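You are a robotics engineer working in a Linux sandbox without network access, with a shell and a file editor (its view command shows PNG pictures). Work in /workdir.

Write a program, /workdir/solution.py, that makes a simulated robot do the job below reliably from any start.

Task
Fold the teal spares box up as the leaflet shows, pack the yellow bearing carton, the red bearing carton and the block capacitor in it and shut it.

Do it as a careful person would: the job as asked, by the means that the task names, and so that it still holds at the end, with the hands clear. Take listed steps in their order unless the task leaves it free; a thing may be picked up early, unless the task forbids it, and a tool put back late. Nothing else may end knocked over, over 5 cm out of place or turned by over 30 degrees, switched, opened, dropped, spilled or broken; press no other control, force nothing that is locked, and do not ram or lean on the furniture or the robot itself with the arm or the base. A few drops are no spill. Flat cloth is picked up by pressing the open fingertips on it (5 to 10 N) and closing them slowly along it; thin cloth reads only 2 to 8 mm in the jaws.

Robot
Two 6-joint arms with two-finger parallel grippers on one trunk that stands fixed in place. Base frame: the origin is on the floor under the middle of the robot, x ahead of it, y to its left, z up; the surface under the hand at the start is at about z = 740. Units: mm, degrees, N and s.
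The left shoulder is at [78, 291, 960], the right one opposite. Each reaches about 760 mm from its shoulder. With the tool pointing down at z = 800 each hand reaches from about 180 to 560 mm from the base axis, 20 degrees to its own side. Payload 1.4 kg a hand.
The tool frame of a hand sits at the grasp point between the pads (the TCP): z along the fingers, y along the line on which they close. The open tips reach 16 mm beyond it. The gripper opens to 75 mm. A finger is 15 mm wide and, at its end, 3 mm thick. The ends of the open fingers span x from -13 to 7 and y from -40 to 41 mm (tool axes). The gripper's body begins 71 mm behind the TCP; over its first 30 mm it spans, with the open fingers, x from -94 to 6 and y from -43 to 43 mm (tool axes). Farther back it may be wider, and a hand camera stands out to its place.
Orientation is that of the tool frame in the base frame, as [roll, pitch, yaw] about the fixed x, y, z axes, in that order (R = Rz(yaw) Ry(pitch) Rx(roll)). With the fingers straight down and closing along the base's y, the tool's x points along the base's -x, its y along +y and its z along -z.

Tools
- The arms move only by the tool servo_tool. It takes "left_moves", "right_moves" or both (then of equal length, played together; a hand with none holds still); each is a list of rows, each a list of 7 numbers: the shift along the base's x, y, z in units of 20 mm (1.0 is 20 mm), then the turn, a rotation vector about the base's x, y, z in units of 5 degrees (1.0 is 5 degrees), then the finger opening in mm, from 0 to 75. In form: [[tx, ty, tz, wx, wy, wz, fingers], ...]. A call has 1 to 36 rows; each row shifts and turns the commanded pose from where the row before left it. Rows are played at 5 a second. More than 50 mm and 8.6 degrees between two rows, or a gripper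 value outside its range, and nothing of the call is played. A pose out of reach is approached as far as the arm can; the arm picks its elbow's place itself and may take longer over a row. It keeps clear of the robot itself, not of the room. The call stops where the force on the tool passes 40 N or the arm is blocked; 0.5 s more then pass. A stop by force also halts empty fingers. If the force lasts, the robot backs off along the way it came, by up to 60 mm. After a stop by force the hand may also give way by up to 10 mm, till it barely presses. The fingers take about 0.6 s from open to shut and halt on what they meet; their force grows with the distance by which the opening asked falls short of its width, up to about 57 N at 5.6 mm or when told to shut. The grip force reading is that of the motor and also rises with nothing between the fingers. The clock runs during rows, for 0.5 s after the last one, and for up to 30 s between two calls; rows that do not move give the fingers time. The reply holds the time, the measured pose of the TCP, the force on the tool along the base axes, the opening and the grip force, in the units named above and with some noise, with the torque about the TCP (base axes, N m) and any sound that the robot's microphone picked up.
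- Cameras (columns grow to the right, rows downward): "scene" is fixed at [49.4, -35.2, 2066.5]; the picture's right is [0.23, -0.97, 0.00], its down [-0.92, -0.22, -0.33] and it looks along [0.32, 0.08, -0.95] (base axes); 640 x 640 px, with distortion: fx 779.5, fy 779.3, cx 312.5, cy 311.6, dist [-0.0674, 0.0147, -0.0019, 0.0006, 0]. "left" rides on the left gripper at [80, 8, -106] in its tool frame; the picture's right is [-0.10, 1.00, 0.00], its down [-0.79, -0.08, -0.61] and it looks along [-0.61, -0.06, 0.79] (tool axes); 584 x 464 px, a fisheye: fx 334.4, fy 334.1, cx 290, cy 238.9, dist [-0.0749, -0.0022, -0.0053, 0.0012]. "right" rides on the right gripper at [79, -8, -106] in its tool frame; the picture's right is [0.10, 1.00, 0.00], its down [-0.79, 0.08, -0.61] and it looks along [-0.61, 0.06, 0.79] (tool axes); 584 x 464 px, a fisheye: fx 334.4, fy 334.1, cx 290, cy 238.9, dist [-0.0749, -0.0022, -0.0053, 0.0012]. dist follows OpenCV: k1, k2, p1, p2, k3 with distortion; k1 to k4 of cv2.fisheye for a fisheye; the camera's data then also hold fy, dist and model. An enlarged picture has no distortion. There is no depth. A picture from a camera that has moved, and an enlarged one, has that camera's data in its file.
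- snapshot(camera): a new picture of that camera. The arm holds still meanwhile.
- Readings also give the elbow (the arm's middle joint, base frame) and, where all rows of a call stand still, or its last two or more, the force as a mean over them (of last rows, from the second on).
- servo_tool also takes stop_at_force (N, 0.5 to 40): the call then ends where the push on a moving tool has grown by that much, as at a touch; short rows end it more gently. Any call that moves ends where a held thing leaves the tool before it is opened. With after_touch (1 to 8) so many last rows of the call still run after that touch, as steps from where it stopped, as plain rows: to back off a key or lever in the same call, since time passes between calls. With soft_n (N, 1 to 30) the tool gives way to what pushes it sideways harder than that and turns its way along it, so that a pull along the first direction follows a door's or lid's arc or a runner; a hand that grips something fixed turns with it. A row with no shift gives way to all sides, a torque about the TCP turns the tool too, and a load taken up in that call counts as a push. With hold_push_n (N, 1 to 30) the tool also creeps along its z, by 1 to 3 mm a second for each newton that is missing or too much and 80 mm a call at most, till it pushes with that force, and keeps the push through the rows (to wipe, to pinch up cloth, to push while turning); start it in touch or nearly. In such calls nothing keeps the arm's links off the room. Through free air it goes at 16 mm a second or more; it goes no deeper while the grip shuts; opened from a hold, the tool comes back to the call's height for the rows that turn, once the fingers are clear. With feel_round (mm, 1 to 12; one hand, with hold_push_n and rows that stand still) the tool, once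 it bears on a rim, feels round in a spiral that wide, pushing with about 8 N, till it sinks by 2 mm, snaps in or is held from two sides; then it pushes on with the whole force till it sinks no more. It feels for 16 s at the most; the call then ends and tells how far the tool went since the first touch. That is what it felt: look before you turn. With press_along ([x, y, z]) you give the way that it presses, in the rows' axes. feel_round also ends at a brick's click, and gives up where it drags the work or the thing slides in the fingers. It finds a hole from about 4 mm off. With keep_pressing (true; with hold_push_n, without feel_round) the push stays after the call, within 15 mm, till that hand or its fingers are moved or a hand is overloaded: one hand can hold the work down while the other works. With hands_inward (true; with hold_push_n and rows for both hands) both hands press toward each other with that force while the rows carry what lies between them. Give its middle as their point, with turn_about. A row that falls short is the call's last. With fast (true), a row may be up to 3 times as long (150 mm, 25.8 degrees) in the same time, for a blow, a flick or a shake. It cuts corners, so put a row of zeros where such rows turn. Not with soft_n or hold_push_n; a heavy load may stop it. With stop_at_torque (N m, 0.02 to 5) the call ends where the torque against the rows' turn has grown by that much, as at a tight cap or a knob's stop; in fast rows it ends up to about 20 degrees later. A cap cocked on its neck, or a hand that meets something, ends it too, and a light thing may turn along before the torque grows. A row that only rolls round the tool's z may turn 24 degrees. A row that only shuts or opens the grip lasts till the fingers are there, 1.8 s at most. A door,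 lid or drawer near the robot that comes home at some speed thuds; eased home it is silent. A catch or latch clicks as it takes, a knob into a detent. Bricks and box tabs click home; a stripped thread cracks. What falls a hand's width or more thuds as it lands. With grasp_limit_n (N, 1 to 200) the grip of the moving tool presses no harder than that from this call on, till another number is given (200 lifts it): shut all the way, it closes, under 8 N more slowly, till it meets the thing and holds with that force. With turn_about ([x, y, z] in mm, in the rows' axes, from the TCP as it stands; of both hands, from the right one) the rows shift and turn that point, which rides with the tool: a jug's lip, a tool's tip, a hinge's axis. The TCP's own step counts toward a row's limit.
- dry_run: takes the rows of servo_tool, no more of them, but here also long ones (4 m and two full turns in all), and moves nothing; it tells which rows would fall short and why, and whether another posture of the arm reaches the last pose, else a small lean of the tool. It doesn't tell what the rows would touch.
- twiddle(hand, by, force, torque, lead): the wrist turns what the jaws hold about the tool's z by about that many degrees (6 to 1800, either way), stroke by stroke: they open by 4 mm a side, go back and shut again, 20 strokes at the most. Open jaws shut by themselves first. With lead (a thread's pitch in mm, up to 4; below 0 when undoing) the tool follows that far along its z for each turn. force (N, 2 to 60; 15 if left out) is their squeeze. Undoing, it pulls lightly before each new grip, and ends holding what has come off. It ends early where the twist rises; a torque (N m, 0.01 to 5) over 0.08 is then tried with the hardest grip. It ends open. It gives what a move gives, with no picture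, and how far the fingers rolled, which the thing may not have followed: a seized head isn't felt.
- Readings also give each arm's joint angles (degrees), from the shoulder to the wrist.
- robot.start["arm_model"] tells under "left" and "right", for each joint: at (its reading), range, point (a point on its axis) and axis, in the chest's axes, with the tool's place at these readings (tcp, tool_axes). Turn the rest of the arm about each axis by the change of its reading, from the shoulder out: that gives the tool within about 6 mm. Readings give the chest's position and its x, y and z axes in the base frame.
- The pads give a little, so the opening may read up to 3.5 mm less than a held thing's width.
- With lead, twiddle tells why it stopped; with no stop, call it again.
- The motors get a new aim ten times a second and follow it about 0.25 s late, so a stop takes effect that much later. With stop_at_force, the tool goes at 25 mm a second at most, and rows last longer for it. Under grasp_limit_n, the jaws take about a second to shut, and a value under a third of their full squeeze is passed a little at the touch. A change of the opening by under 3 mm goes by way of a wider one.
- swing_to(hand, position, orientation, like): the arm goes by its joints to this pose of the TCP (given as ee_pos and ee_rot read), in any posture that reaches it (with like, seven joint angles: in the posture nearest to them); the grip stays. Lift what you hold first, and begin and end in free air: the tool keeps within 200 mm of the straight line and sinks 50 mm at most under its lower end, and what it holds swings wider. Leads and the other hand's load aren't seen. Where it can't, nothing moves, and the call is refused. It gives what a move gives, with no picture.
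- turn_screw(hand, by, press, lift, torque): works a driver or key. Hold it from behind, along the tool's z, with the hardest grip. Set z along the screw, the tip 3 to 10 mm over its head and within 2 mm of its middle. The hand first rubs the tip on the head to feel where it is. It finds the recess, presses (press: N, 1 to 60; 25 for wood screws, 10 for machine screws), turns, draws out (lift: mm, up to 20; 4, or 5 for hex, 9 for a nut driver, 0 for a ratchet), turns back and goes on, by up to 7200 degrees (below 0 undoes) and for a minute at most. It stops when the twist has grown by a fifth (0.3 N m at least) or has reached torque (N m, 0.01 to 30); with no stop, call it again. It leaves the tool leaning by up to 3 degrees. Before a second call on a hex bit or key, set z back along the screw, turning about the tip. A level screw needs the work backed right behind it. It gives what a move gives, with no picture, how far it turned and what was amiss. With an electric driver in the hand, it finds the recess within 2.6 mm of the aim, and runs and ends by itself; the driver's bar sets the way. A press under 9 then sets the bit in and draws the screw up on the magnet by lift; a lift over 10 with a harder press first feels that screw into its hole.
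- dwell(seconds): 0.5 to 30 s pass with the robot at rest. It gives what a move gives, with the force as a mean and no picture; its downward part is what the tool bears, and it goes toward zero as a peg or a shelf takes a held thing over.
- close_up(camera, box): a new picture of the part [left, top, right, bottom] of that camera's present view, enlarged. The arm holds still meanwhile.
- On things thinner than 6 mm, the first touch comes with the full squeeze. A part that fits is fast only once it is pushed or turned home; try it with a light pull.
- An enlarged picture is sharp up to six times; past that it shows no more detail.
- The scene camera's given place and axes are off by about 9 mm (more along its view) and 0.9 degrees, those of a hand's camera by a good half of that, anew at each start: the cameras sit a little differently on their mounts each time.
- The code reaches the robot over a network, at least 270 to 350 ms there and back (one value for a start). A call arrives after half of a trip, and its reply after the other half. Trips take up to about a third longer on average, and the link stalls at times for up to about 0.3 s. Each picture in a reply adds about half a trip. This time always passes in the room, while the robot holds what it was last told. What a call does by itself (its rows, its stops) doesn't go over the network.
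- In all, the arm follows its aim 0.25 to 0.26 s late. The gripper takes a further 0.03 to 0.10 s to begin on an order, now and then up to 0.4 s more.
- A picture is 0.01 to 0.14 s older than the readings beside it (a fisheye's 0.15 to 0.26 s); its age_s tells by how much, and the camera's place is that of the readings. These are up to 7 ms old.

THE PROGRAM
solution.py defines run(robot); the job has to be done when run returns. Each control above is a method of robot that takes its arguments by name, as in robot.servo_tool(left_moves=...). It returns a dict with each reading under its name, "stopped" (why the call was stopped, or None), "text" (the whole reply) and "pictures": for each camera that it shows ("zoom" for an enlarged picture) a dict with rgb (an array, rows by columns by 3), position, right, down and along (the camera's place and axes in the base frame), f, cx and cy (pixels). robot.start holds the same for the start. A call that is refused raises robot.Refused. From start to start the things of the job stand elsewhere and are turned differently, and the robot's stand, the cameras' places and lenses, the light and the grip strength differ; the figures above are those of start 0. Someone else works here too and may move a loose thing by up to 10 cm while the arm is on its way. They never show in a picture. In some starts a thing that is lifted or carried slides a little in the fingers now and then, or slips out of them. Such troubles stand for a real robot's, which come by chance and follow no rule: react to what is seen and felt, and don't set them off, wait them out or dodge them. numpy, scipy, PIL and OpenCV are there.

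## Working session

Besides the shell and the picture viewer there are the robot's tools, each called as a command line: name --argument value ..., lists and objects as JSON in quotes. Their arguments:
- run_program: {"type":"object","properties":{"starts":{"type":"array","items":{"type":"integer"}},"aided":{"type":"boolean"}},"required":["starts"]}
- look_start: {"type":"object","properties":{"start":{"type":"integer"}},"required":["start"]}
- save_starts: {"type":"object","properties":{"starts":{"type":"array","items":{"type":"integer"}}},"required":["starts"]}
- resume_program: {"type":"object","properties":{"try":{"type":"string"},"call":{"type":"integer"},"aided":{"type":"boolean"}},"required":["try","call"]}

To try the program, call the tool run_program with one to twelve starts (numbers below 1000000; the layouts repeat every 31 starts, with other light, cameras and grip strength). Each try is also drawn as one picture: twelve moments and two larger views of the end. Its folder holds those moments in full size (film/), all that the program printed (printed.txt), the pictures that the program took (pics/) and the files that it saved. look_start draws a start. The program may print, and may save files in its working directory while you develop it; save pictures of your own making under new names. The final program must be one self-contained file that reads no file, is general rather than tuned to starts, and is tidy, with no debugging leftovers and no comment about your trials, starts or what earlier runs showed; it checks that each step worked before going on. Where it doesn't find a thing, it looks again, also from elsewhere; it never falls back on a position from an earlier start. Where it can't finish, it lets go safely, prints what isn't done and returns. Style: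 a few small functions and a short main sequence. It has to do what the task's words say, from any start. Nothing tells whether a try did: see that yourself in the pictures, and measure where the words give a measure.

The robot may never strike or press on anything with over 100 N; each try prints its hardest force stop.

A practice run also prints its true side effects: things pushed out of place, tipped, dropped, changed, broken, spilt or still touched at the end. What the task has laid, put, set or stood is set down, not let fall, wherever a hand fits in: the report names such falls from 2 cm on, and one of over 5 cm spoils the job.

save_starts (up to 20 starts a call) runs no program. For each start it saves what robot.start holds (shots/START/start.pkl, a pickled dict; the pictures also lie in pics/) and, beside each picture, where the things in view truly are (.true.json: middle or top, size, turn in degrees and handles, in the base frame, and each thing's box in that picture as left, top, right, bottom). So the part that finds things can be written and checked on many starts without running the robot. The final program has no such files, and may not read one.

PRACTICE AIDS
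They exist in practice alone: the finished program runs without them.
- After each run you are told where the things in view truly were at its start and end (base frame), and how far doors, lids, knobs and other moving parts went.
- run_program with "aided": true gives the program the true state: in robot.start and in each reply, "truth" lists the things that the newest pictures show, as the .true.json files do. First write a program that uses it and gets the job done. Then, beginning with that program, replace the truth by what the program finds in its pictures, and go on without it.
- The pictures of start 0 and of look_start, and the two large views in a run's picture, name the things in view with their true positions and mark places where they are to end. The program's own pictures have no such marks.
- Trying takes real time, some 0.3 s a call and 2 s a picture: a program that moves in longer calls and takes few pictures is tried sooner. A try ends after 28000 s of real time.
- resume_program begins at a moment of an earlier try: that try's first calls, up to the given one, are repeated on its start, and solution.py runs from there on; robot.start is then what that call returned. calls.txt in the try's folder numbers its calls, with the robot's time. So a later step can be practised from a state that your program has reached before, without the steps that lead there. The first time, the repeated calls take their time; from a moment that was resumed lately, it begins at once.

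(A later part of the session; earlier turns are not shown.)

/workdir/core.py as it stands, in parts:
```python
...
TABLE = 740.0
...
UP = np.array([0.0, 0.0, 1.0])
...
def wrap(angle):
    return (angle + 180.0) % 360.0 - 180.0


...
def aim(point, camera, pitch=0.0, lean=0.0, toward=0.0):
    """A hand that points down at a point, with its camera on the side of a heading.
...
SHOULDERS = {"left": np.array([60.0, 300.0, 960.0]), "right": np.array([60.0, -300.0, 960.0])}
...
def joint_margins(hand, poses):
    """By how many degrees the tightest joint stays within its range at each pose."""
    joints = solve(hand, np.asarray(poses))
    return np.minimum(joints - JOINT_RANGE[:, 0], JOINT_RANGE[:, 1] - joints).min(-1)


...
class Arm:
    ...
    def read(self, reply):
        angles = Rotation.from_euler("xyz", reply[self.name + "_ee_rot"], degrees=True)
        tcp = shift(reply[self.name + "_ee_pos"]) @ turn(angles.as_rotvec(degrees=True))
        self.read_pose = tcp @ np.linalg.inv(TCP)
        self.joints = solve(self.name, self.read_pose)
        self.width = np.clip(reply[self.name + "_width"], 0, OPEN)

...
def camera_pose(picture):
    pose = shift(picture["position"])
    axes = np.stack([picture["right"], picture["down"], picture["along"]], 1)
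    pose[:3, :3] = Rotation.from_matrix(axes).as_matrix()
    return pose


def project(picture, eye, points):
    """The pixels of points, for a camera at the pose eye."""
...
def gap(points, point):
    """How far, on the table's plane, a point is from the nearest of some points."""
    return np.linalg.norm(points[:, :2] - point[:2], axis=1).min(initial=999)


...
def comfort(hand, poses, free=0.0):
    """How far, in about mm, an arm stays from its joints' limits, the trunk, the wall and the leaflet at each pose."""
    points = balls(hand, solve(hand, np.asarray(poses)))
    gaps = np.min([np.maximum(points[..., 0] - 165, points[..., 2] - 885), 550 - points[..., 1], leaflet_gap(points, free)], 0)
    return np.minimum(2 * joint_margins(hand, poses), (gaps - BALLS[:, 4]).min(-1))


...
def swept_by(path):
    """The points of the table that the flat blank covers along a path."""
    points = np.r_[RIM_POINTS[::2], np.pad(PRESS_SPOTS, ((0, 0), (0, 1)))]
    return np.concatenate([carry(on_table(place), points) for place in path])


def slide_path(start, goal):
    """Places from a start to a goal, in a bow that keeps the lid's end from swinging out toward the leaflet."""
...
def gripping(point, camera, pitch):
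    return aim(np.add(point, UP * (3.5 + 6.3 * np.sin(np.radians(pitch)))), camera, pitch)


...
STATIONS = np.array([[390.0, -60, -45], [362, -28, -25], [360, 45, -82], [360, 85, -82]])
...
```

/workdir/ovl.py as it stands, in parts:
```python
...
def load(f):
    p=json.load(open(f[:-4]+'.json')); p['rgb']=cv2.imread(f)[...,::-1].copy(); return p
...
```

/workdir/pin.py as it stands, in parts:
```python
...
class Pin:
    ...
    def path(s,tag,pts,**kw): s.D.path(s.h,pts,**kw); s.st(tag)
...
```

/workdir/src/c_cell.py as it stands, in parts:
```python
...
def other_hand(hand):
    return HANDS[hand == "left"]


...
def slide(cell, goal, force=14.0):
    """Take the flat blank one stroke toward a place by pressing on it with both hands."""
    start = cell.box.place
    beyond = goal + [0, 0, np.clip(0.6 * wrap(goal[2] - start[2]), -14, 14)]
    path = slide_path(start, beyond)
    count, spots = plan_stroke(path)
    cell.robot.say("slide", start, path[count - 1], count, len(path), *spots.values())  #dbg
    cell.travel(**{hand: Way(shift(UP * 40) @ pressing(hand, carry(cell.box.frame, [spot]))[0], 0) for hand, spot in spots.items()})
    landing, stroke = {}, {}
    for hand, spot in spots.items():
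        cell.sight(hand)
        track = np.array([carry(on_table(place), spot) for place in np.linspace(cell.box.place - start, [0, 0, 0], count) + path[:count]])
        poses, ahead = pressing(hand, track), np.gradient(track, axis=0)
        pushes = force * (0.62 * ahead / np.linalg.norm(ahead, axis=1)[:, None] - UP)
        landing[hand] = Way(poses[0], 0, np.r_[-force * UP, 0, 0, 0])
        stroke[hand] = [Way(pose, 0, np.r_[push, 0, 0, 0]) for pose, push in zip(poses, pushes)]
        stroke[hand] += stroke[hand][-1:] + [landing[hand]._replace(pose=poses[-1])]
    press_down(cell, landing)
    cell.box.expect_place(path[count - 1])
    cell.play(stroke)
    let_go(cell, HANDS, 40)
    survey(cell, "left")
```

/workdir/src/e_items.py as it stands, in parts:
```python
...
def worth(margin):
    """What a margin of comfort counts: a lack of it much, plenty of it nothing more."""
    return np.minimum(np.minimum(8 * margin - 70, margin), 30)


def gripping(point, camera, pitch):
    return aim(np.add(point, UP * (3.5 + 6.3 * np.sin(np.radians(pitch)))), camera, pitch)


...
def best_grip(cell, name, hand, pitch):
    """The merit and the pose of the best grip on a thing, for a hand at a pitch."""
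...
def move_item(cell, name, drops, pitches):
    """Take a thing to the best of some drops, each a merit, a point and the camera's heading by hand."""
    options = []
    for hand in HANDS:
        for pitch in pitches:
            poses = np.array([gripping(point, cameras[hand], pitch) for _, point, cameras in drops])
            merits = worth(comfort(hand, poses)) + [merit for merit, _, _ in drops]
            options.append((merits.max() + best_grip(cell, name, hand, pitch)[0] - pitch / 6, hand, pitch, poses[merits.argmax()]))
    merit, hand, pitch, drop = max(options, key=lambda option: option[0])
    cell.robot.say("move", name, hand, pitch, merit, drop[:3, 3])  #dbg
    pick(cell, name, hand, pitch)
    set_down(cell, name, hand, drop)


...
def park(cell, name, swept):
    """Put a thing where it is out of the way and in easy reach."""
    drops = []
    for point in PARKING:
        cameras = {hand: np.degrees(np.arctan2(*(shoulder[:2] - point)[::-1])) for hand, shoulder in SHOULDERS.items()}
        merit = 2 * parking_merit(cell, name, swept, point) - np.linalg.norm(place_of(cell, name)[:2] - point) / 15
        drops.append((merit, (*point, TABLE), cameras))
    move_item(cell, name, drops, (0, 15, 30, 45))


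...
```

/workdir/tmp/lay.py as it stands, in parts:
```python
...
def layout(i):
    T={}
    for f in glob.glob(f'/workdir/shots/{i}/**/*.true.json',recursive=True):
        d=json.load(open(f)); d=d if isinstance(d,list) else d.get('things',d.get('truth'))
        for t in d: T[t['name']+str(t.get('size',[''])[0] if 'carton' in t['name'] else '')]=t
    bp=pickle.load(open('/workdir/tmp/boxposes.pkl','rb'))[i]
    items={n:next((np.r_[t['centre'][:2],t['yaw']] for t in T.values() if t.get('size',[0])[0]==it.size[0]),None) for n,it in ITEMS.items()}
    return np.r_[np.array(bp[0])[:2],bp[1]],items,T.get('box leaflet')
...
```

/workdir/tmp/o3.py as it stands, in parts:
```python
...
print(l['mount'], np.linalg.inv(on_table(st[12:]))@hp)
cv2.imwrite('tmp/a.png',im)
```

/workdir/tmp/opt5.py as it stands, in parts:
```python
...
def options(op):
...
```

```bash
cd /workdir && cat spy.py; echo ------; cat tmp/sim1.py; echo -----; cat tmp/lay.py; echo ----; cat sh.py; cat solution.py; cat build.py
```

```text
"""dev harness: logs, checkpoints"""
import sys,os,re,pickle,time,copy; sys.path.insert(0,'/workdir')
import numpy as np
from core import *
import core
np.set_printoptions(precision=1,suppress=True,linewidth=220)
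def start_no(): return int(re.search(r'start(\d+)',os.getcwd()).group(1))
def short(n): return ''.join(w[0] for w in n.split()) if ' ' in n else n
def f(a,p=1): return '['+' '.join(f'{x:.{p}f}' for x in a)+']'
class Spy:
    def __init__(s,robot,n=0):
        s.r=robot; s.start=robot.start; s.n=n; s.out=open('out.txt','w'); s.last=robot.start; s.looks=[]; s.moves=[]; s.truth={}; s.t=0; s.cell=None; s.Refused=robot.Refused; s.note(robot.start)
    def __getattr__(s,k):
        fn=getattr(s.r,k)
        def call(**kw):
            r=fn(**kw); s.n+=1; s.last=r; s.t=r.get('time',s.t)
            s.note(r)
            return r
        return call
    def note(s,r):
        for t in r.get('truth',[]): s.truth[t['name']+str(t.get('size',[''])[0] if 'carton' in t['name'] else '')]=t
    def item(s,name):
        t=[t for t in s.truth.values() if t.get('size',[0])[0]==ITEMS[name].size[0]]
        return f(np.r_[t[0]['centre'],t[0]['yaw']%180,t[0]['tilt']],0) if t else '-'
    def ang(s):
        o=''
        for t in s.last.get('truth',[]):
            if t['name']=='teal spares box': o=f"box({t['centre'][0]:.0f},{t['centre'][1]:.0f},{t['centre'][2]-741:.0f},{wrap(t['yaw']+90):.0f},t{t['tilt']}) "+o
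            if 'now' in t and abs(t['now'])>1.5: o+=f"{short(t['name'][16:])}={t['now']:.0f} "
        return o
    def say(s,*a): print(f'{s.n} {s.t:.0f}s',*[f(x) if isinstance(x,np.ndarray) else f'{x:.1f}' if isinstance(x,float) else x for x in a],file=s.out,flush=True)
    def played(s,cell,routes,done):
        o=''; B=np.linalg.inv(cell.box.frame)
        for h in routes:
            a=cell.arms[h]; p=(B@a.pose)[:3,3]; o+=f" {h[0]}{f(p,0)}"+(f" e{f(p-(B@a.way.pose)[:3,3],0)}" if done else '')+f" w{a.width:.0f}"+(f" F{f(B[:3,:3]@a.way.push[:3],0)}" if a.way.push.any() else '')
            if done: s.moves.append((s.n,h,a.joints,a.wanted,a.slack.copy(),0,a.way.push,a.adrift,s.last[h+'_ft_force']))
        snd=[l for l in s.last['text'].splitlines() if re.search('sound|click|thud|short|heard|snap|micro',l,re.I)]
        s.say('  .'+o,s.ang(),(s.last['stopped'] or '')[:150],' '.join(snd)[:200])
    def looking(s,cell,hand,view,guesses=()):
        a=cell.arms[hand]; s.looks.append(dict(n=s.n,hand=hand,state=cell.box.state.copy(),cover=cell.box.cover.copy(),mount=a.mount,lens=a.lens,truth=copy.deepcopy(s.truth),guesses=guesses,pic={k:(cv2.imencode('.png',v)[1] if k=='rgb' else v) for k,v in view.picture.items()}))
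    def looked(s,cell,hand):
        b=cell.box; s.looks[-1]['after']=b.state.copy(); s.say('look',hand[0],b.last[0],b.last[1],str(b.last[2]).replace(',',''),f(b.shape[:3]),'off',f(cell.arms[hand].offsets),' '.join(f'{short(n)}={b.angle(n):.0f}' for n in NAMES[1:] if abs(b.angle(n))>2))
    def film(s,r=190,p=(0,0,20)):
        sc=s.scene; q=carry(s.cell.box.frame,p); c=project(sc,camera_pose(sc),q); k=r*sc['f']/np.linalg.norm(q-sc['position'])
        s.close_up(camera='scene',box=[int(x) for x in np.clip([c[0]-k,c[1]-k,c[0]+k,c[1]+k],0,639)]); s.say('film')
    def check(s,name):
        c=s.cell; r=c.robot; c.robot=None; pickle.dump((s.n,c,s.scene),open(f'ck_{name}.pkl','wb')); c.robot=r; s.say('=====',name); s.dump()
    def dump(s): pickle.dump((s.looks,s.moves),open('log.pkl','wb'))
def begin(robot,ck=None):
    s=Spy(robot)
    if ck:
        s.n,cell,s.scene=pickle.load(open(ck,'rb')); cell.robot=s; cell.__dict__.setdefault('items',{}); cell.__dict__.setdefault('clicks',0); cell.__dict__.setdefault('carrier',None); b=cell.box; b.shape=b.state[12:]
        for i,a in enumerate(cell.arms.values()): a.offsets=b.state[6*i:6*i+6]
    else: cell=Cell(s); s.scene={k:v for k,v in robot.start['pictures']['scene'].items() if k!='rgb'}
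    s.cell=cell
    return s,cell
def steps(s,seq,after=None,tries=1):
    import traceback
    names=[n for n,_ in seq]; bad=0
    for n,fn in seq[names.index(after)+1 if after else 0:]:
        try: fn()
        except Trouble as e:
            s.say('TROUBLE',e); bad+=1
            try: s.film(); withdraw(s.cell)
            except Trouble as e: s.say('TROUBLE2',e); break
            if bad>tries: break
        except Exception: s.say('EXC',traceback.format_exc()[-700:]); break
        s.check(n)
    s.dump()
def job(s,after=None,until=None,extra=()):
    """run core.STEPS with checkpoints"""
    import traceback
    seq=[(n.replace(' ','_').split('_bearing')[0],fn,n) for _,fn,n in STEPS]; names=[q[0] for q in seq]
    for key,fn,n in seq[names.index(after)+1 if after else 0:names.index(until)+1 if until else None]:
        try: fn(s.cell,n)
        except Trouble as e: s.say('GAVE UP',key,e); break
        except Exception: s.say('EXC',traceback.format_exc()[-900:]); break
        s.check(key)
    else: s.say('ALL DONE')
    s.dump()
------
"""offline: kinematic run of the first part on all layouts"""
import sys,pickle,time; sys.path.insert(0,'/workdir'); sys.path.insert(0,'/workdir/tmp')
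from spy import *
import core
from lay import layout
class Fake:
    class Refused(Exception): pass
    def __init__(s,start): s.start=start; s.log=[]
    def say(s,*a): s.log.append(' '.join(f(x,0) if isinstance(x,np.ndarray) else f'{x:.0f}' if isinstance(x,float) else str(x) for x in a))
    def __getattr__(s,k): return lambda *a,**kw: None
def make(i):
    st=pickle.load(open(f'/workdir/shots/{i}/start.pkl','rb')); r=Fake(st); c=Cell(r); b,items,_=layout(i)
    c.box.expect_place(b); c.items={k:v.astype(float) for k,v in items.items()}; c.worst=[99,99]; c.rows=0; c.trace=[]
    def play(routes,grip=200):
        cl=[];cf=[]
        for ways in side_by_side(routes):
            for h,w in ways.items():
                a=c.arms[h]; c.rows+=len(a.rows(w))/len(ways); a.joints=a.wanted+a.flex; a.width=w.width if w.width>0 or c.carrier!=h else 40; cf.append(joint_margins(h,[w.pose])[0])
            cl.append(clearance(*[solve(h,c.arms[h].command@np.linalg.inv(TCP)) for h in HANDS]))
        c.worst=[min(c.worst[0],min(cl)),min(c.worst[1],min(cf))]; c.rows+=5
        if min(cl)<12 or min(cf)<2: r.say('  !! clear',min(cl),'margin',min(cf),*[c.arms[h].way.pose[:3,3] for h in routes],*[c.arms[h].wanted for h in routes])
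    c.play=play; c.look=lambda *a,**k:None; c.settle=lambda a:None
    return c
core.spot_item=lambda cell,name,hand: True
if __name__=='__main__':
  for i in eval(sys.argv[1]):
    c=make(i); t=time.time(); start=c.box.place; items=dict(c.items)
    c.travel(**HOMES); c.robot.log=[]
    try: bring(c,0)
    except Trouble as e: c.robot.say('FAIL',e)
    print(i,start,f'worst {c.worst[0]:.0f} {c.worst[1]:.0f} {c.rows/5:.0f}s cpu {time.time()-t:.0f}'); print('\n'.join('    '+l for l in c.robot.log))
    pickle.dump((start,items,c.items),open(f'/workdir/tmp/s1_{i}.pkl','wb'))
-----
import sys,pickle,json,glob; sys.path.insert(0,'/workdir')
from core import *
def layout(i):
    T={}
    for f in glob.glob(f'/workdir/shots/{i}/**/*.true.json',recursive=True):
        d=json.load(open(f)); d=d if isinstance(d,list) else d.get('things',d.get('truth'))
        for t in d: T[t['name']+str(t.get('size',[''])[0] if 'carton' in t['name'] else '')]=t
    bp=pickle.load(open('/workdir/tmp/boxposes.pkl','rb'))[i]
    items={n:next((np.r_[t['centre'][:2],t['yaw']] for t in T.values() if t.get('size',[0])[0]==it.size[0]),None) for n,it in ITEMS.items()}
    return np.r_[np.array(bp[0])[:2],bp[1]],items,T.get('box leaflet')
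if __name__=='__main__':
    np.set_printoptions(precision=0,suppress=True,linewidth=200)
    for i in range(31):
        b,it,l=layout(i); print(i,b,*it.values(),l and (l['centre'],l['yaw'],l['size']))
----
#!/usr/bin/env python3
"""sh.py run_start from [to] [-l]: compact view of out.txt"""
import sys,re
L=open(f'runs/{sys.argv[1]}/out.txt').read().splitlines(); a=[x for x in sys.argv[2:] if x[0]!='-']
def at(k): 
    if k.isdigit(): return next((i for i,l in enumerate(L) if l.split()[:1] and l.split()[0].isdigit() and int(l.split()[0])>=int(k)),len(L))
    return next((i for i,l in enumerate(L) if l.endswith('===== '+k)),len(L))
i=at(a[0]) if a else 0; j=at(a[1])+1 if len(a)>1 else len(L); prev={}; out=[]
for l in L[i:j]:
    if re.search(r'look [lr]  |film',l) and '-l' not in sys.argv: continue
    if l.startswith(' '):
        continue
    if 'sweep' in l and out: out[-1]+=' S'+'/'.join(l.split()[3:]); continue
    l=re.sub(r' \d+s +\.?','',l,count=1); l=l.replace('-0 ','0 ').replace('-0]','0]').replace(' w0','')
    if 'look' not in l:
        def same(m):
            k,v=m.group(1),m.group(2)
            if prev.get(k)==v: return ''
            prev[k]=v; return m.group(0)
        l=re.sub(r' (\w+)=(-?\d+)',same,l); l=re.sub(r' (box)(\(.*?\))',same,l)
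        l=re.sub(r' ([lr])(\[[^]]*\] e\[[^]]*\])',same,l)
    out.append(re.sub(' +',' ',l)[:230])
print('\n'.join(out))
import sys; sys.path.insert(0,'/workdir')
from spy import *
def run(robot):
    s,c=begin(robot,'/workdir/runs/037_start53/ck_block.pkl'); V=start_no()//31
    def chk(h): s.film(); c.look(h)
    def single(n,h,k,p0,p,hold,*g): return (n.replace(' ','_'),lambda:(nip(c,n,h,k,p0),raise_flap(c,(n,h,k,p),hold,*g),chk(h)))
    def ear(n,h,fl,hold): return (n.replace(' ','_'),lambda:(turn_ear(c,n,h,fl,hold),chk(h)))
    def sl(n,*p): return (n,lambda:slide(c,np.array(p,float)))
    def dr(n,*p): return (n,lambda:drag(c,np.array(p,float)))
    ears=[ear('left back ear','right',0,((-150,0),-120,0,0,0)),ear('right back ear','right',180,((-150,0),-90,0,12,180)),
          ear('left front ear','left',0,((160,0),-150,0,0,0)),ear('right front ear','left',180,((220,0),-150,0,0,0))]
    front=[('nip',lambda:nip(c,'inner wall','left',90,0,lean=32)),('front',lambda:(fold_front(c,('front wall','left',90,-15),((40,0),-120,0,22,-60)),chk('left')))]
    lid=[single('left wing','right',90,0,-30,((200,-30),150,0,22,180),170),single('right wing','right',-90,-5,-30,((200,10),-120,0,22,180),170),single('flap','right',-90,5,0,((140,0),120,0,22,180),174,20)]
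    shut=[('crease',lambda:(c.box.expect_angle('flap',62,5),lower_lid(c,('back wall','right',-90,20),('left',90,-24)))),('tuck',lambda:(tuck_flap(c,('right',-90,20),('left',-90,-10)),s.film(),let_go(c,['left'],10),s.dwell(seconds=20),let_go(c,['left'],10),s.film()))]
    def prk():
        search_item(c,'block capacitor'); sw=swept_by(np.r_[slide_path(np.array([390,-60,-45.]),np.array([362,-28,-25.])),slide_path(np.array([362,-28,-25.]),np.array([360,45,-82.]))])
        park(c,'block capacitor',sw)
    def pk(n):
        if n not in c.items: search_item(c,n)
        for k in range(3):
            try: pack(c,n)
            except Trouble as e: s.say('T',e); withdraw(c)
            s.say('packed',packed(c,n))
            if packed(c,n): break
    g=[(147,16,12),(147,16,14.5),(147,8,13)][V%3]
    seq=[('find',lambda:find_box(c)),sl('R',390,-60,-45),single('right side','right',-90,0,-30,((0,10),-120,0,22,180),*g),dr('L',362,-28,-25),
         single('left side','left',90,3,*[(0,((0,-30),0,0,12,-120)),(15,((0,-30),180,0,22,-60))][V%2],*g),dr('B',360,45,-82)]+ears+front+[('park',prk),dr('W',360,85,-82)]+lid+[(n.split()[0],lambda n=n:pk(n)) for n in ITEMS]+shut
    steps(s,seq,'block',tries=0)
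#!/usr/bin/env python3
"""build.py dev -> core.py (with #dbg lines); build.py final -> solution.py without them"""
import glob,sys,re
t=''.join(open(f).read() for f in sorted(glob.glob('/workdir/src/?_*.py')))
if sys.argv[1:]==['final']:
    open('/workdir/solution.py','w').write(''.join(l for l in t.splitlines(True) if '#dbg' not in l))
open('/workdir/core.py','w').write(t)
```

```bash
cd /workdir && cat > tmp/far.py <<'E'
import sys; sys.path.insert(0,'/workdir'); sys.path.insert(0,'/workdir/tmp')
from spy import *
from lay import layout
for i in range(31):
    b,it,l=layout(i)
    for n,p in it.items():
        d=gap(np.array(list(SHOULDERS.values())),p)
        if d>530 or p[0]<260:
            h='left' if p[1]>0 else 'right'; rad=np.degrees(np.arctan2(*(SHOULDERS[h][:2]-p[:2])[::-1]))
            al=p[2]+90*np.round(wrap(rad-p[2])/90)
            print(i,n[:5],p.round(),round(d),'mis',round(wrap(al-rad)),'aligned',[round(joint_margins(h,[gripping((*p[:2],TABLE),al,k)])[0]) for k in (0,15,30,45)],'radial',[round(joint_margins(h,[gripping((*p[:2],TABLE),rad,k)])[0]) for k in (0,15,30,45)], [round(comfort(h,[gripping((*p[:2],TABLE),al,k)],p[0]+45)[0]) for k in (-15,0,15,30,45)])
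for k in (30,35,40,45,48):
    print(k,max(x for x in range(400,800,2) if joint_margins('right',[gripping((x,-300,TABLE),180,k)])[0]>2)-60)
E
python3 tmp/far.py
```

```text
2 block [595. -90.  53.] 575 mis 32 aligned [-20, -20, 24, 48] radial [-20, -20, 31, 57] [-40, -40, -40, 47, 55]
3 yello [588. 133.  49.] 554 mis -23 aligned [-20, -8, 38, 60] radial [-20, -5, 41, 64] [-40, -40, -17, 10, 36]
3 block [ 705. -292.  -10.] 645 mis -11 aligned [-20, -20, -20, 25] radial [-20, -20, -20, 26] [-40, -40, -40, -40, 50]
8 red b [604. 102.  28.] 579 mis -42 aligned [-20, -20, 14, 39] radial [-20, -20, 29, 55] [-40, -40, -40, 6, 23]
9 yello [220. 192. -89.] 193 mis 35 aligned [24, 11, 0, -8] radial [26, 10, -5, -21] [-7, -23, -49, -82, -116]
10 yello [610. 295. -73.] 550 mis 18 aligned [-20, -1, 41, 63] radial [-20, 1, 43, 65] [-40, -40, -8, 25, 45]
11 yello [217. 287. -35.] 158 mis -30 aligned [16, 3, -9, -16] radial [17, 2, -13, -27] [-4, -24, -49, -79, -90]
13 yello [ 650.  260. -152.] 591 mis 32 aligned [-20, -20, 12, 41] radial [-20, -20, 22, 51] [-40, -40, -40, 17, 45]
15 block [ 240. -287. -129.] 180 mis -43 aligned [20, 9, 0, -5] radial [22, 7, -8, -60] [21, -8, -32, -50, -61]
16 yello [244. 212.  69.] 204 mis 5 aligned [28, 12, -3, -18] radial [28, 12, -3, -18] [18, -17, -47, -68, -81]
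17 block [ 615. -359. -142.] 558 mis 44 aligned [-20, -20, 26, 46] radial [-20, -16, 39, 63] [-40, -40, -40, 51, 91]
18 red b [595. 101.  10.] 571 mis 30 aligned [-20, -20, 26, 50] radial [-20, -20, 33, 58] [-40, -40, -40, 31, 45]
18 block [ 723. -255.   32.] 665 mis 28 aligned [-20, -20, -20, -6] radial [-20, -20, -20, 14] [-40, -40, -40, -40, -12]
19 yello [ 607.  349. -123.] 549 mis -38 aligned [-20, -6, 34, 54] radial [-20, 2, 43, 66] [-40, -40, -15, 14, 43]
25 yello [606. 188. 129.] 557 mis -39 aligned [-20, -20, 29, 50] radial [-20, -13, 40, 63] [-40, -40, -40, 7, 29]
25 block [ 733. -196.   12.] 681 mis 3 aligned [-20, -20, -20, -3] radial [-20, -20, -20, -3] [-40, -40, -40, -40, -7]
30 block [ 657. -267.   81.] 598 mis -12 aligned [-20, -20, 16, 47] radial [-20, -20, 18, 48] [-40, -40, -40, 32, 94]
30 616
35 636
40 656
45 676
48 686
```

```bash
cd /workdir && python3 - <<'E'
import re
def sub(f,a,b):
    t=open(f).read(); assert t.count(a)==1,(f,a,t.count(a)); open(f,'w').write(t.replace(a,b))
sub('src/c_cell.py',"np.clip(0.6 * wrap(goal[2] - start[2]), -14, 14)","np.clip(0.2 * wrap(goal[2] - start[2]), -8, 8)")
sub('src/e_items.py',"(0, 15, 30, 45))","(-12, 0, 15, 28, 40, 48))")
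sub('src/e_items.py',"return aim(np.add(point, UP * (3.5 + 6.3 * np.sin(np.radians(pitch)))), camera, pitch)","return aim(np.add(point, UP * (3.5 + 6.3 * abs(np.sin(np.radians(pitch))))), camera, pitch)")
sub('src/e_items.py',"""            merits = worth(comfort(hand, poses)) + [merit for merit, _, _ in drops]
            options.append((merits.max() + best_grip(cell, name, hand, pitch)[0] - pitch / 6,""","""            from_other = np.abs(poses[:, 1, 3] - SHOULDERS[other_hand(hand)][1]) - 160
            merits = worth(np.minimum(comfort(hand, poses), from_other)) + [merit for merit, _, _ in drops]
            options.append((merits.max() + best_grip(cell, name, hand, pitch)[0] - abs(pitch) / 3,""")
E
./build.py && time python3 tmp/sim1.py "range(31)" > tmp/s1.txt; grep -c . tmp/s1.txt; python3 - <<'E'
import re
for blk in re.split(r'\n(?=\d)',open('/workdir/tmp/s1.txt').read()):
    L=blk.splitlines(); o=re.sub(' +',' ',L[0])
    o+=' | slides %d'%sum('slide' in l for l in L)
    for l in L[1:]:
        if l.strip().startswith('move'): w=l.split(); o+=' | '+w[1][:3]+' '+' '.join(w[-6:-1])
        if 'FAIL' in l or 'TROUBLE' in l: o+=' | '+l.strip()[:60]
    print(o)
E
```

```text
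164
0 [426.2 -35.3 19.8] worst 62 7 77s cpu 6 | slides 2 | yel left 15 83 [360 330 | blo right 0 116 [510 -390
1 [337.3 -51.5 -93.7] worst 55 0 97s cpu 7 | slides 2 | yel left 0 95 [300 300 | red left 0 94 [450 300 | blo right 15 95 [570 -390
2 [372.5 -83. -74.8] worst 97 6 86s cpu 6 | slides 1 | yel left 0 96 [330 300 | red left 28 84 [510 270 | blo left 48 77 [450 360
3 [ 349.9 -139.1 52.3] worst 43 0 108s cpu 7 | slides 3 | yel left 40 78 [540 210 | red left 0 94 [300 300 | blo right 48 44 [570 -390
4 [298.4 11.7 1. ] worst 36 1 91s cpu 7 | slides 2 | yel left 0 92 [450 300 | red left 40 85 [540 210 | blo right 0 112 [300 -330
5 [310.9 76.7 -27.1] worst 32 4 85s cpu 6 | slides 1 | yel left 0 95 [330 300 | red left 28 83 [510 270 | blo right 0 120 [510 -390
6 [362.7 -47.9 -18.4] worst 99 13 85s cpu 6 | slides 1 | yel left 15 83 [360 330 | red left 15 93 [480 270 | blo right 0 119 [480 -390
7 [366.7 101.2 13.9] worst 75 8 72s cpu 6 | slides 2 | yel left 0 96 [360 330 | blo right 0 110 [390 -360
8 [ 490.1 -126. 99.6] worst 99 4 96s cpu 10 | slides 0 | red left 40 69 [540 360 | blo right 15 67 [570 -390 | blo right 15 79 [570 -390 | blo right 15 79 [570 -390 | blo right 15 79 [570 -390 | FAIL it did not come out as it should
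9 [306.1 -43.6 -84.1] worst 70 7 47s cpu 4 | slides 2 | yel left -12 -69 [300 300
10 [460.6 63.8 -63.8] worst 99 5 58s cpu 5 | slides 1 | yel left 40 80 [540 360 | red left 15 90 [420 330
11 [301.2 -67.1 2.8] worst 24 11 74s cpu 5 | slides 2 | red left 40 85 [540 210 | blo right 0 120 [510 -390
12 [463.4 41.1 -30.3] worst 99 13 59s cpu 5 | slides 1 | red left 28 79 [390 330 | blo right -12 105 [300 -330
13 [424.6 -49.5 -9.9] worst 22 1 89s cpu 6 | slides 2 | yel left 40 79 [540 270 | red left 0 93 [330 300 | blo right 0 116 [390 -360
14 [ 414.8 -160.9 -47. ] worst 99 8 39s cpu 2 | slides 1 | red left 0 97 [450 300
15 [ 471.8 -115.3 -18.9] worst 26 5 60s cpu 4 | slides 1 | yel left 0 89 [450 300 | red left 40 75 [540 210
16 [327.3 -21.2 -12.3] worst 24 -4 90s cpu 6 | slides 2 | yel left 0 93 [300 300 | red left 0 95 [450 300 | blo right 0 119 [390 -360
17 [ 419.4 -136.5 -20.8] worst 95 3 60s cpu 4 | slides 1 | yel left 15 82 [480 270 | blo right 40 102 [480 -390
18 [ 343. -23.8 -103.8] worst 53 1 95s cpu 7 | slides 2 | yel left 0 91 [450 300 | red left 40 78 [540 210 | blo right 48 -48 [540 -390
19 [427.4 -17.4 54.4] worst 40 13 74s cpu 6 | slides 2 | yel left 40 82 [540 360 | blo right 28 99 [540 -390
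20 [ 402.9 -59.1 -131. ] worst 41 10 54s cpu 4 | slides 2 | blo right 15 91 [570 -390
21 [294.9 30.7 11.7] worst 44 5 72s cpu 6 | slides 2 | red left 0 94 [450 300 | blo right 15 104 [540 -390
22 [483.5 1.6 -67. ] worst 88 9 38s cpu 3 | slides 1 | blo right 0 117 [300 -330
23 [ 467. -170.7 5.1] worst -17 7 73s cpu 7 | slides 2 | yel left 0 86 [300 300 | red left 0 85 [450 300
24 [337.6 85. -7.9] worst 86 2 73s cpu 6 | slides 2 | red left 0 96 [330 300 | blo right 0 114 [480 -390
25 [415.3 30.7 -20.2] worst 59 4 61s cpu 4 | slides 1 | yel left 40 75 [540 330 | blo right 48 26 [540 -390
26 [324.3 -61.9 2.4] worst 26 2 96s cpu 8 | slides 2 | yel left 0 97 [450 300 | red left 0 88 [330 300 | blo right 15 109 [540 -390
27 [ 381.6 -102.2 -98.1] worst 91 5 71s cpu 5 | slides 2 | red left 40 82 [540 210 | blo right 40 73 [570 -390
28 [ 424.3 -132.3 73.9] worst 49 -3 86s cpu 7 | slides 3 | red left 0 92 [330 300 | blo right 15 54 [570 -390
29 [498.1 -46.8 -51.9] worst 87 7 62s cpu 4 | slides 1 | yel left 0 80 [300 300 | red left 15 86 [480 270
30 [318.8 -86. -13.1] worst 76 7 71s cpu 5 | slides 2 | yel left 0 89 [330 300 | blo right 40 100 [540 -390
real	2m55.930s
user	2m55.460s
sys	0m0.383s
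```

```bash
cd /workdir && python3 - <<'E'
import re
for blk in re.split(r'\n(?=\d)',open('/workdir/tmp/s1.txt').read()):
    if blk.split()[0] in ('8','23','16','28','3'): print(re.sub(' +',' ',blk)[:1500])
E
cat > tmp/plot1.py <<'E'
import sys,pickle; sys.path.insert(0,'/workdir'); sys.path.insert(0,'/workdir/tmp')
from spy import *
ims=[]
for i in eval(sys.argv[1]):
    st,it0,it1=pickle.load(open(f'tmp/s1_{i}.pkl','rb')); im=np.full((400,560,3),255,'u1')
    P=lambda p:(int(280-p[1]/2),int(420-p[0]/2))
    pl=STATIONS[:3]
    path=np.concatenate([slide_path(*leg)[::2] for leg in zip([st,*pl],pl)])
    for p in swept_by(path): cv2.circle(im,P(p),1,(200,200,200),-1)
    for p in swept_by([st]): cv2.circle(im,P(p),1,(150,100,0),-1)
    for (n,p),c in zip(it0.items(),[(0,200,200),(0,0,255),(80,0,0)]): cv2.circle(im,P(p),12,c,1); cv2.circle(im,P(it1[n]),12,c,-1)
    cv2.rectangle(im,P((570,-30)),P((800,400)),(0,0,0)); cv2.putText(im,str(i),(5,20),0,.7,(0,0,0)); ims.append(im)
while len(ims)%3: ims.append(im*0)
cv2.imwrite('tmp/a.png',np.vstack([np.hstack(ims[k:k+3]) for k in range(0,len(ims),3)]))
E
python3 tmp/plot1.py "[8,23,28,3,18,20]"
```

```text
3 [ 349.9 -139.1 52.3] worst 43 0 108s cpu 7
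 move yellow bearing carton left 40 78 [540 210 748]
 move red bearing carton left 0 94 [300 300 744]
 move block capacitor right 48 44 [570 -390 748]
 slide [350 -139 52] [294 -213 -9] 18 30 [92 100 3] [92 -100 3]
 slide [294 -213 -9] [390 -60 -52] 23 23 [0 100 3] [225 0 3]
 !! clear 72 margin 0 [310 -114 783] [516 -250 783] [-54 52 58 61 1 -54] [6 53 55 66 -0 6]
 slide [390 -60 -52] [390 -60 -44] 4 4 [-150 0 3] [170 0 3]
8 [ 490.1 -126. 99.6] worst 99 4 96s cpu 10
 move red bearing carton left 40 69 [540 360 748]
 move block capacitor right 15 67 [570 -390 745]
 AGAIN
 move block capacitor right 15 79 [570 -390 745]
 AGAIN
 move block capacitor right 15 79 [570 -390 745]
 AGAIN
 move block capacitor right 15 79 [570 -390 745]
 AGAIN
 FAIL it did not come out as it should
16 [327.3 -21.2 -12.3] worst 24 -4 90s cpu 6
 move yellow bearing carton left 0 93 [300 300 744]
 move red bearing carton left 0 95 [450 300 744]
 move block capacitor right 0 119 [390 -360 744]
 slide [327 -21 -12] [390 -60 -52] 14 14 [-45 0 3] [225 0 3]
 !! clear 36 margin -4 [283 -12 783] [547 -69 783] [-49 40 79 61 -0 -49] [23 68 27 72 -0 23]
 slide [390 -60 -52] [390 -60 -44] 4 4 [-150 0 3] [170 0 3]
23 [ 467. -170.7 5.1] worst -17 7 73s cpu 7
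 move yellow bearing carton left 0 86 [300 300 744]
 move red bearing carton left 0 85 [450 300 744]
 slide [467 -171 5] [390 -60 -53] 22 22 [-150 0 3] [95 0 3]
 !! clear -17 margin 7 [318 -184 783] [562 -162 783] [-58 64 34 68 1 -58] [14 61 39 66 -0 14]
 !! clear -3 margin 17 [300 60 743] [447 -136 743] [-40 38 94 48 -0 -40] [21 52 66 59 -0 21]
 slide [390 -60 -53] [390 -60 -43] 4 4 [-150 0 3] [170 0 3]
28 [ 424.3 -132.3 73.9] worst 49 -3 86s cpu 7
 move red bearing carton left 0 92 [330 300 744]
 move block capacitor right 15 54 [570 -390 745]
 slide [424 -132 74] [314 -226 -1] 21 35 [92 100 3] [0 -100 3]
 slide [314 -226 -1] [390 -60 -53] 24 24 [0 100 3] [225 0 3]
 !! clear 49 margin -3 [315 -126 783] [539 -228 783] [-55 53 56 60 1 -55] [8 56 49 65 -0 8]
 slide [390 -60 -53] [390 -60 -43] 4 4 [-150 0 3] [170 0 3]
```

View /workdir/tmp/a.png

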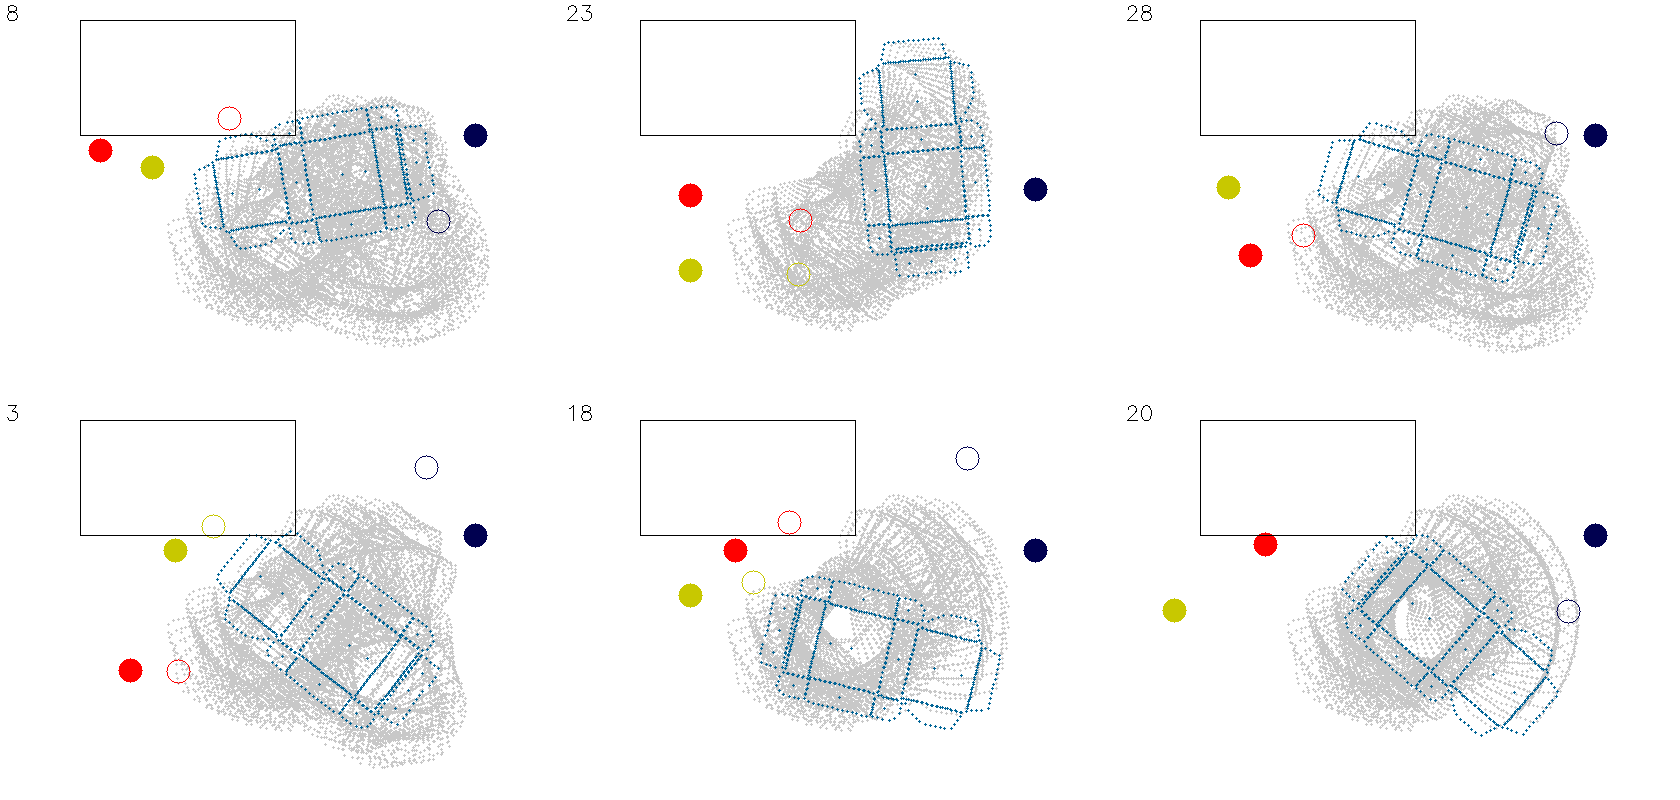

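```bash
cd /workdir && cat > tmp/tab.py <<'E'
import sys,pickle; sys.path.insert(0,'/workdir')
from spy import *
ims=[]
for i in range(0,31):
    st=pickle.load(open(f'shots/{i}/start.pkl','rb')); p=st['pictures']['scene']
    G=np.stack(np.meshgrid(np.arange(1000,0,-6.),np.arange(700,-900,-6.),[TABLE],indexing='ij'),-1)[:,:,0]
    px=project(p,camera_pose(p),G).astype('f4'); im=cv2.remap(p['rgb'],px[...,0],px[...,1],1)[...,::-1].copy()
    P=lambda x,y:(int((700-y)/6),int((1000-x)/6))
    cv2.rectangle(im,P(570,390),P(300,-480),(0,0,255)); cv2.putText(im,str(i),(3,14),0,.5,(0,255,255)); ims.append(im)
while len(ims)%6: ims.append(im*0)
cv2.imwrite('tmp/a.png',np.vstack([np.hstack(ims[k:k+6]) for k in range(0,len(ims),6)]))
E
python3 tmp/tab.py
```

```text
(no output)
```

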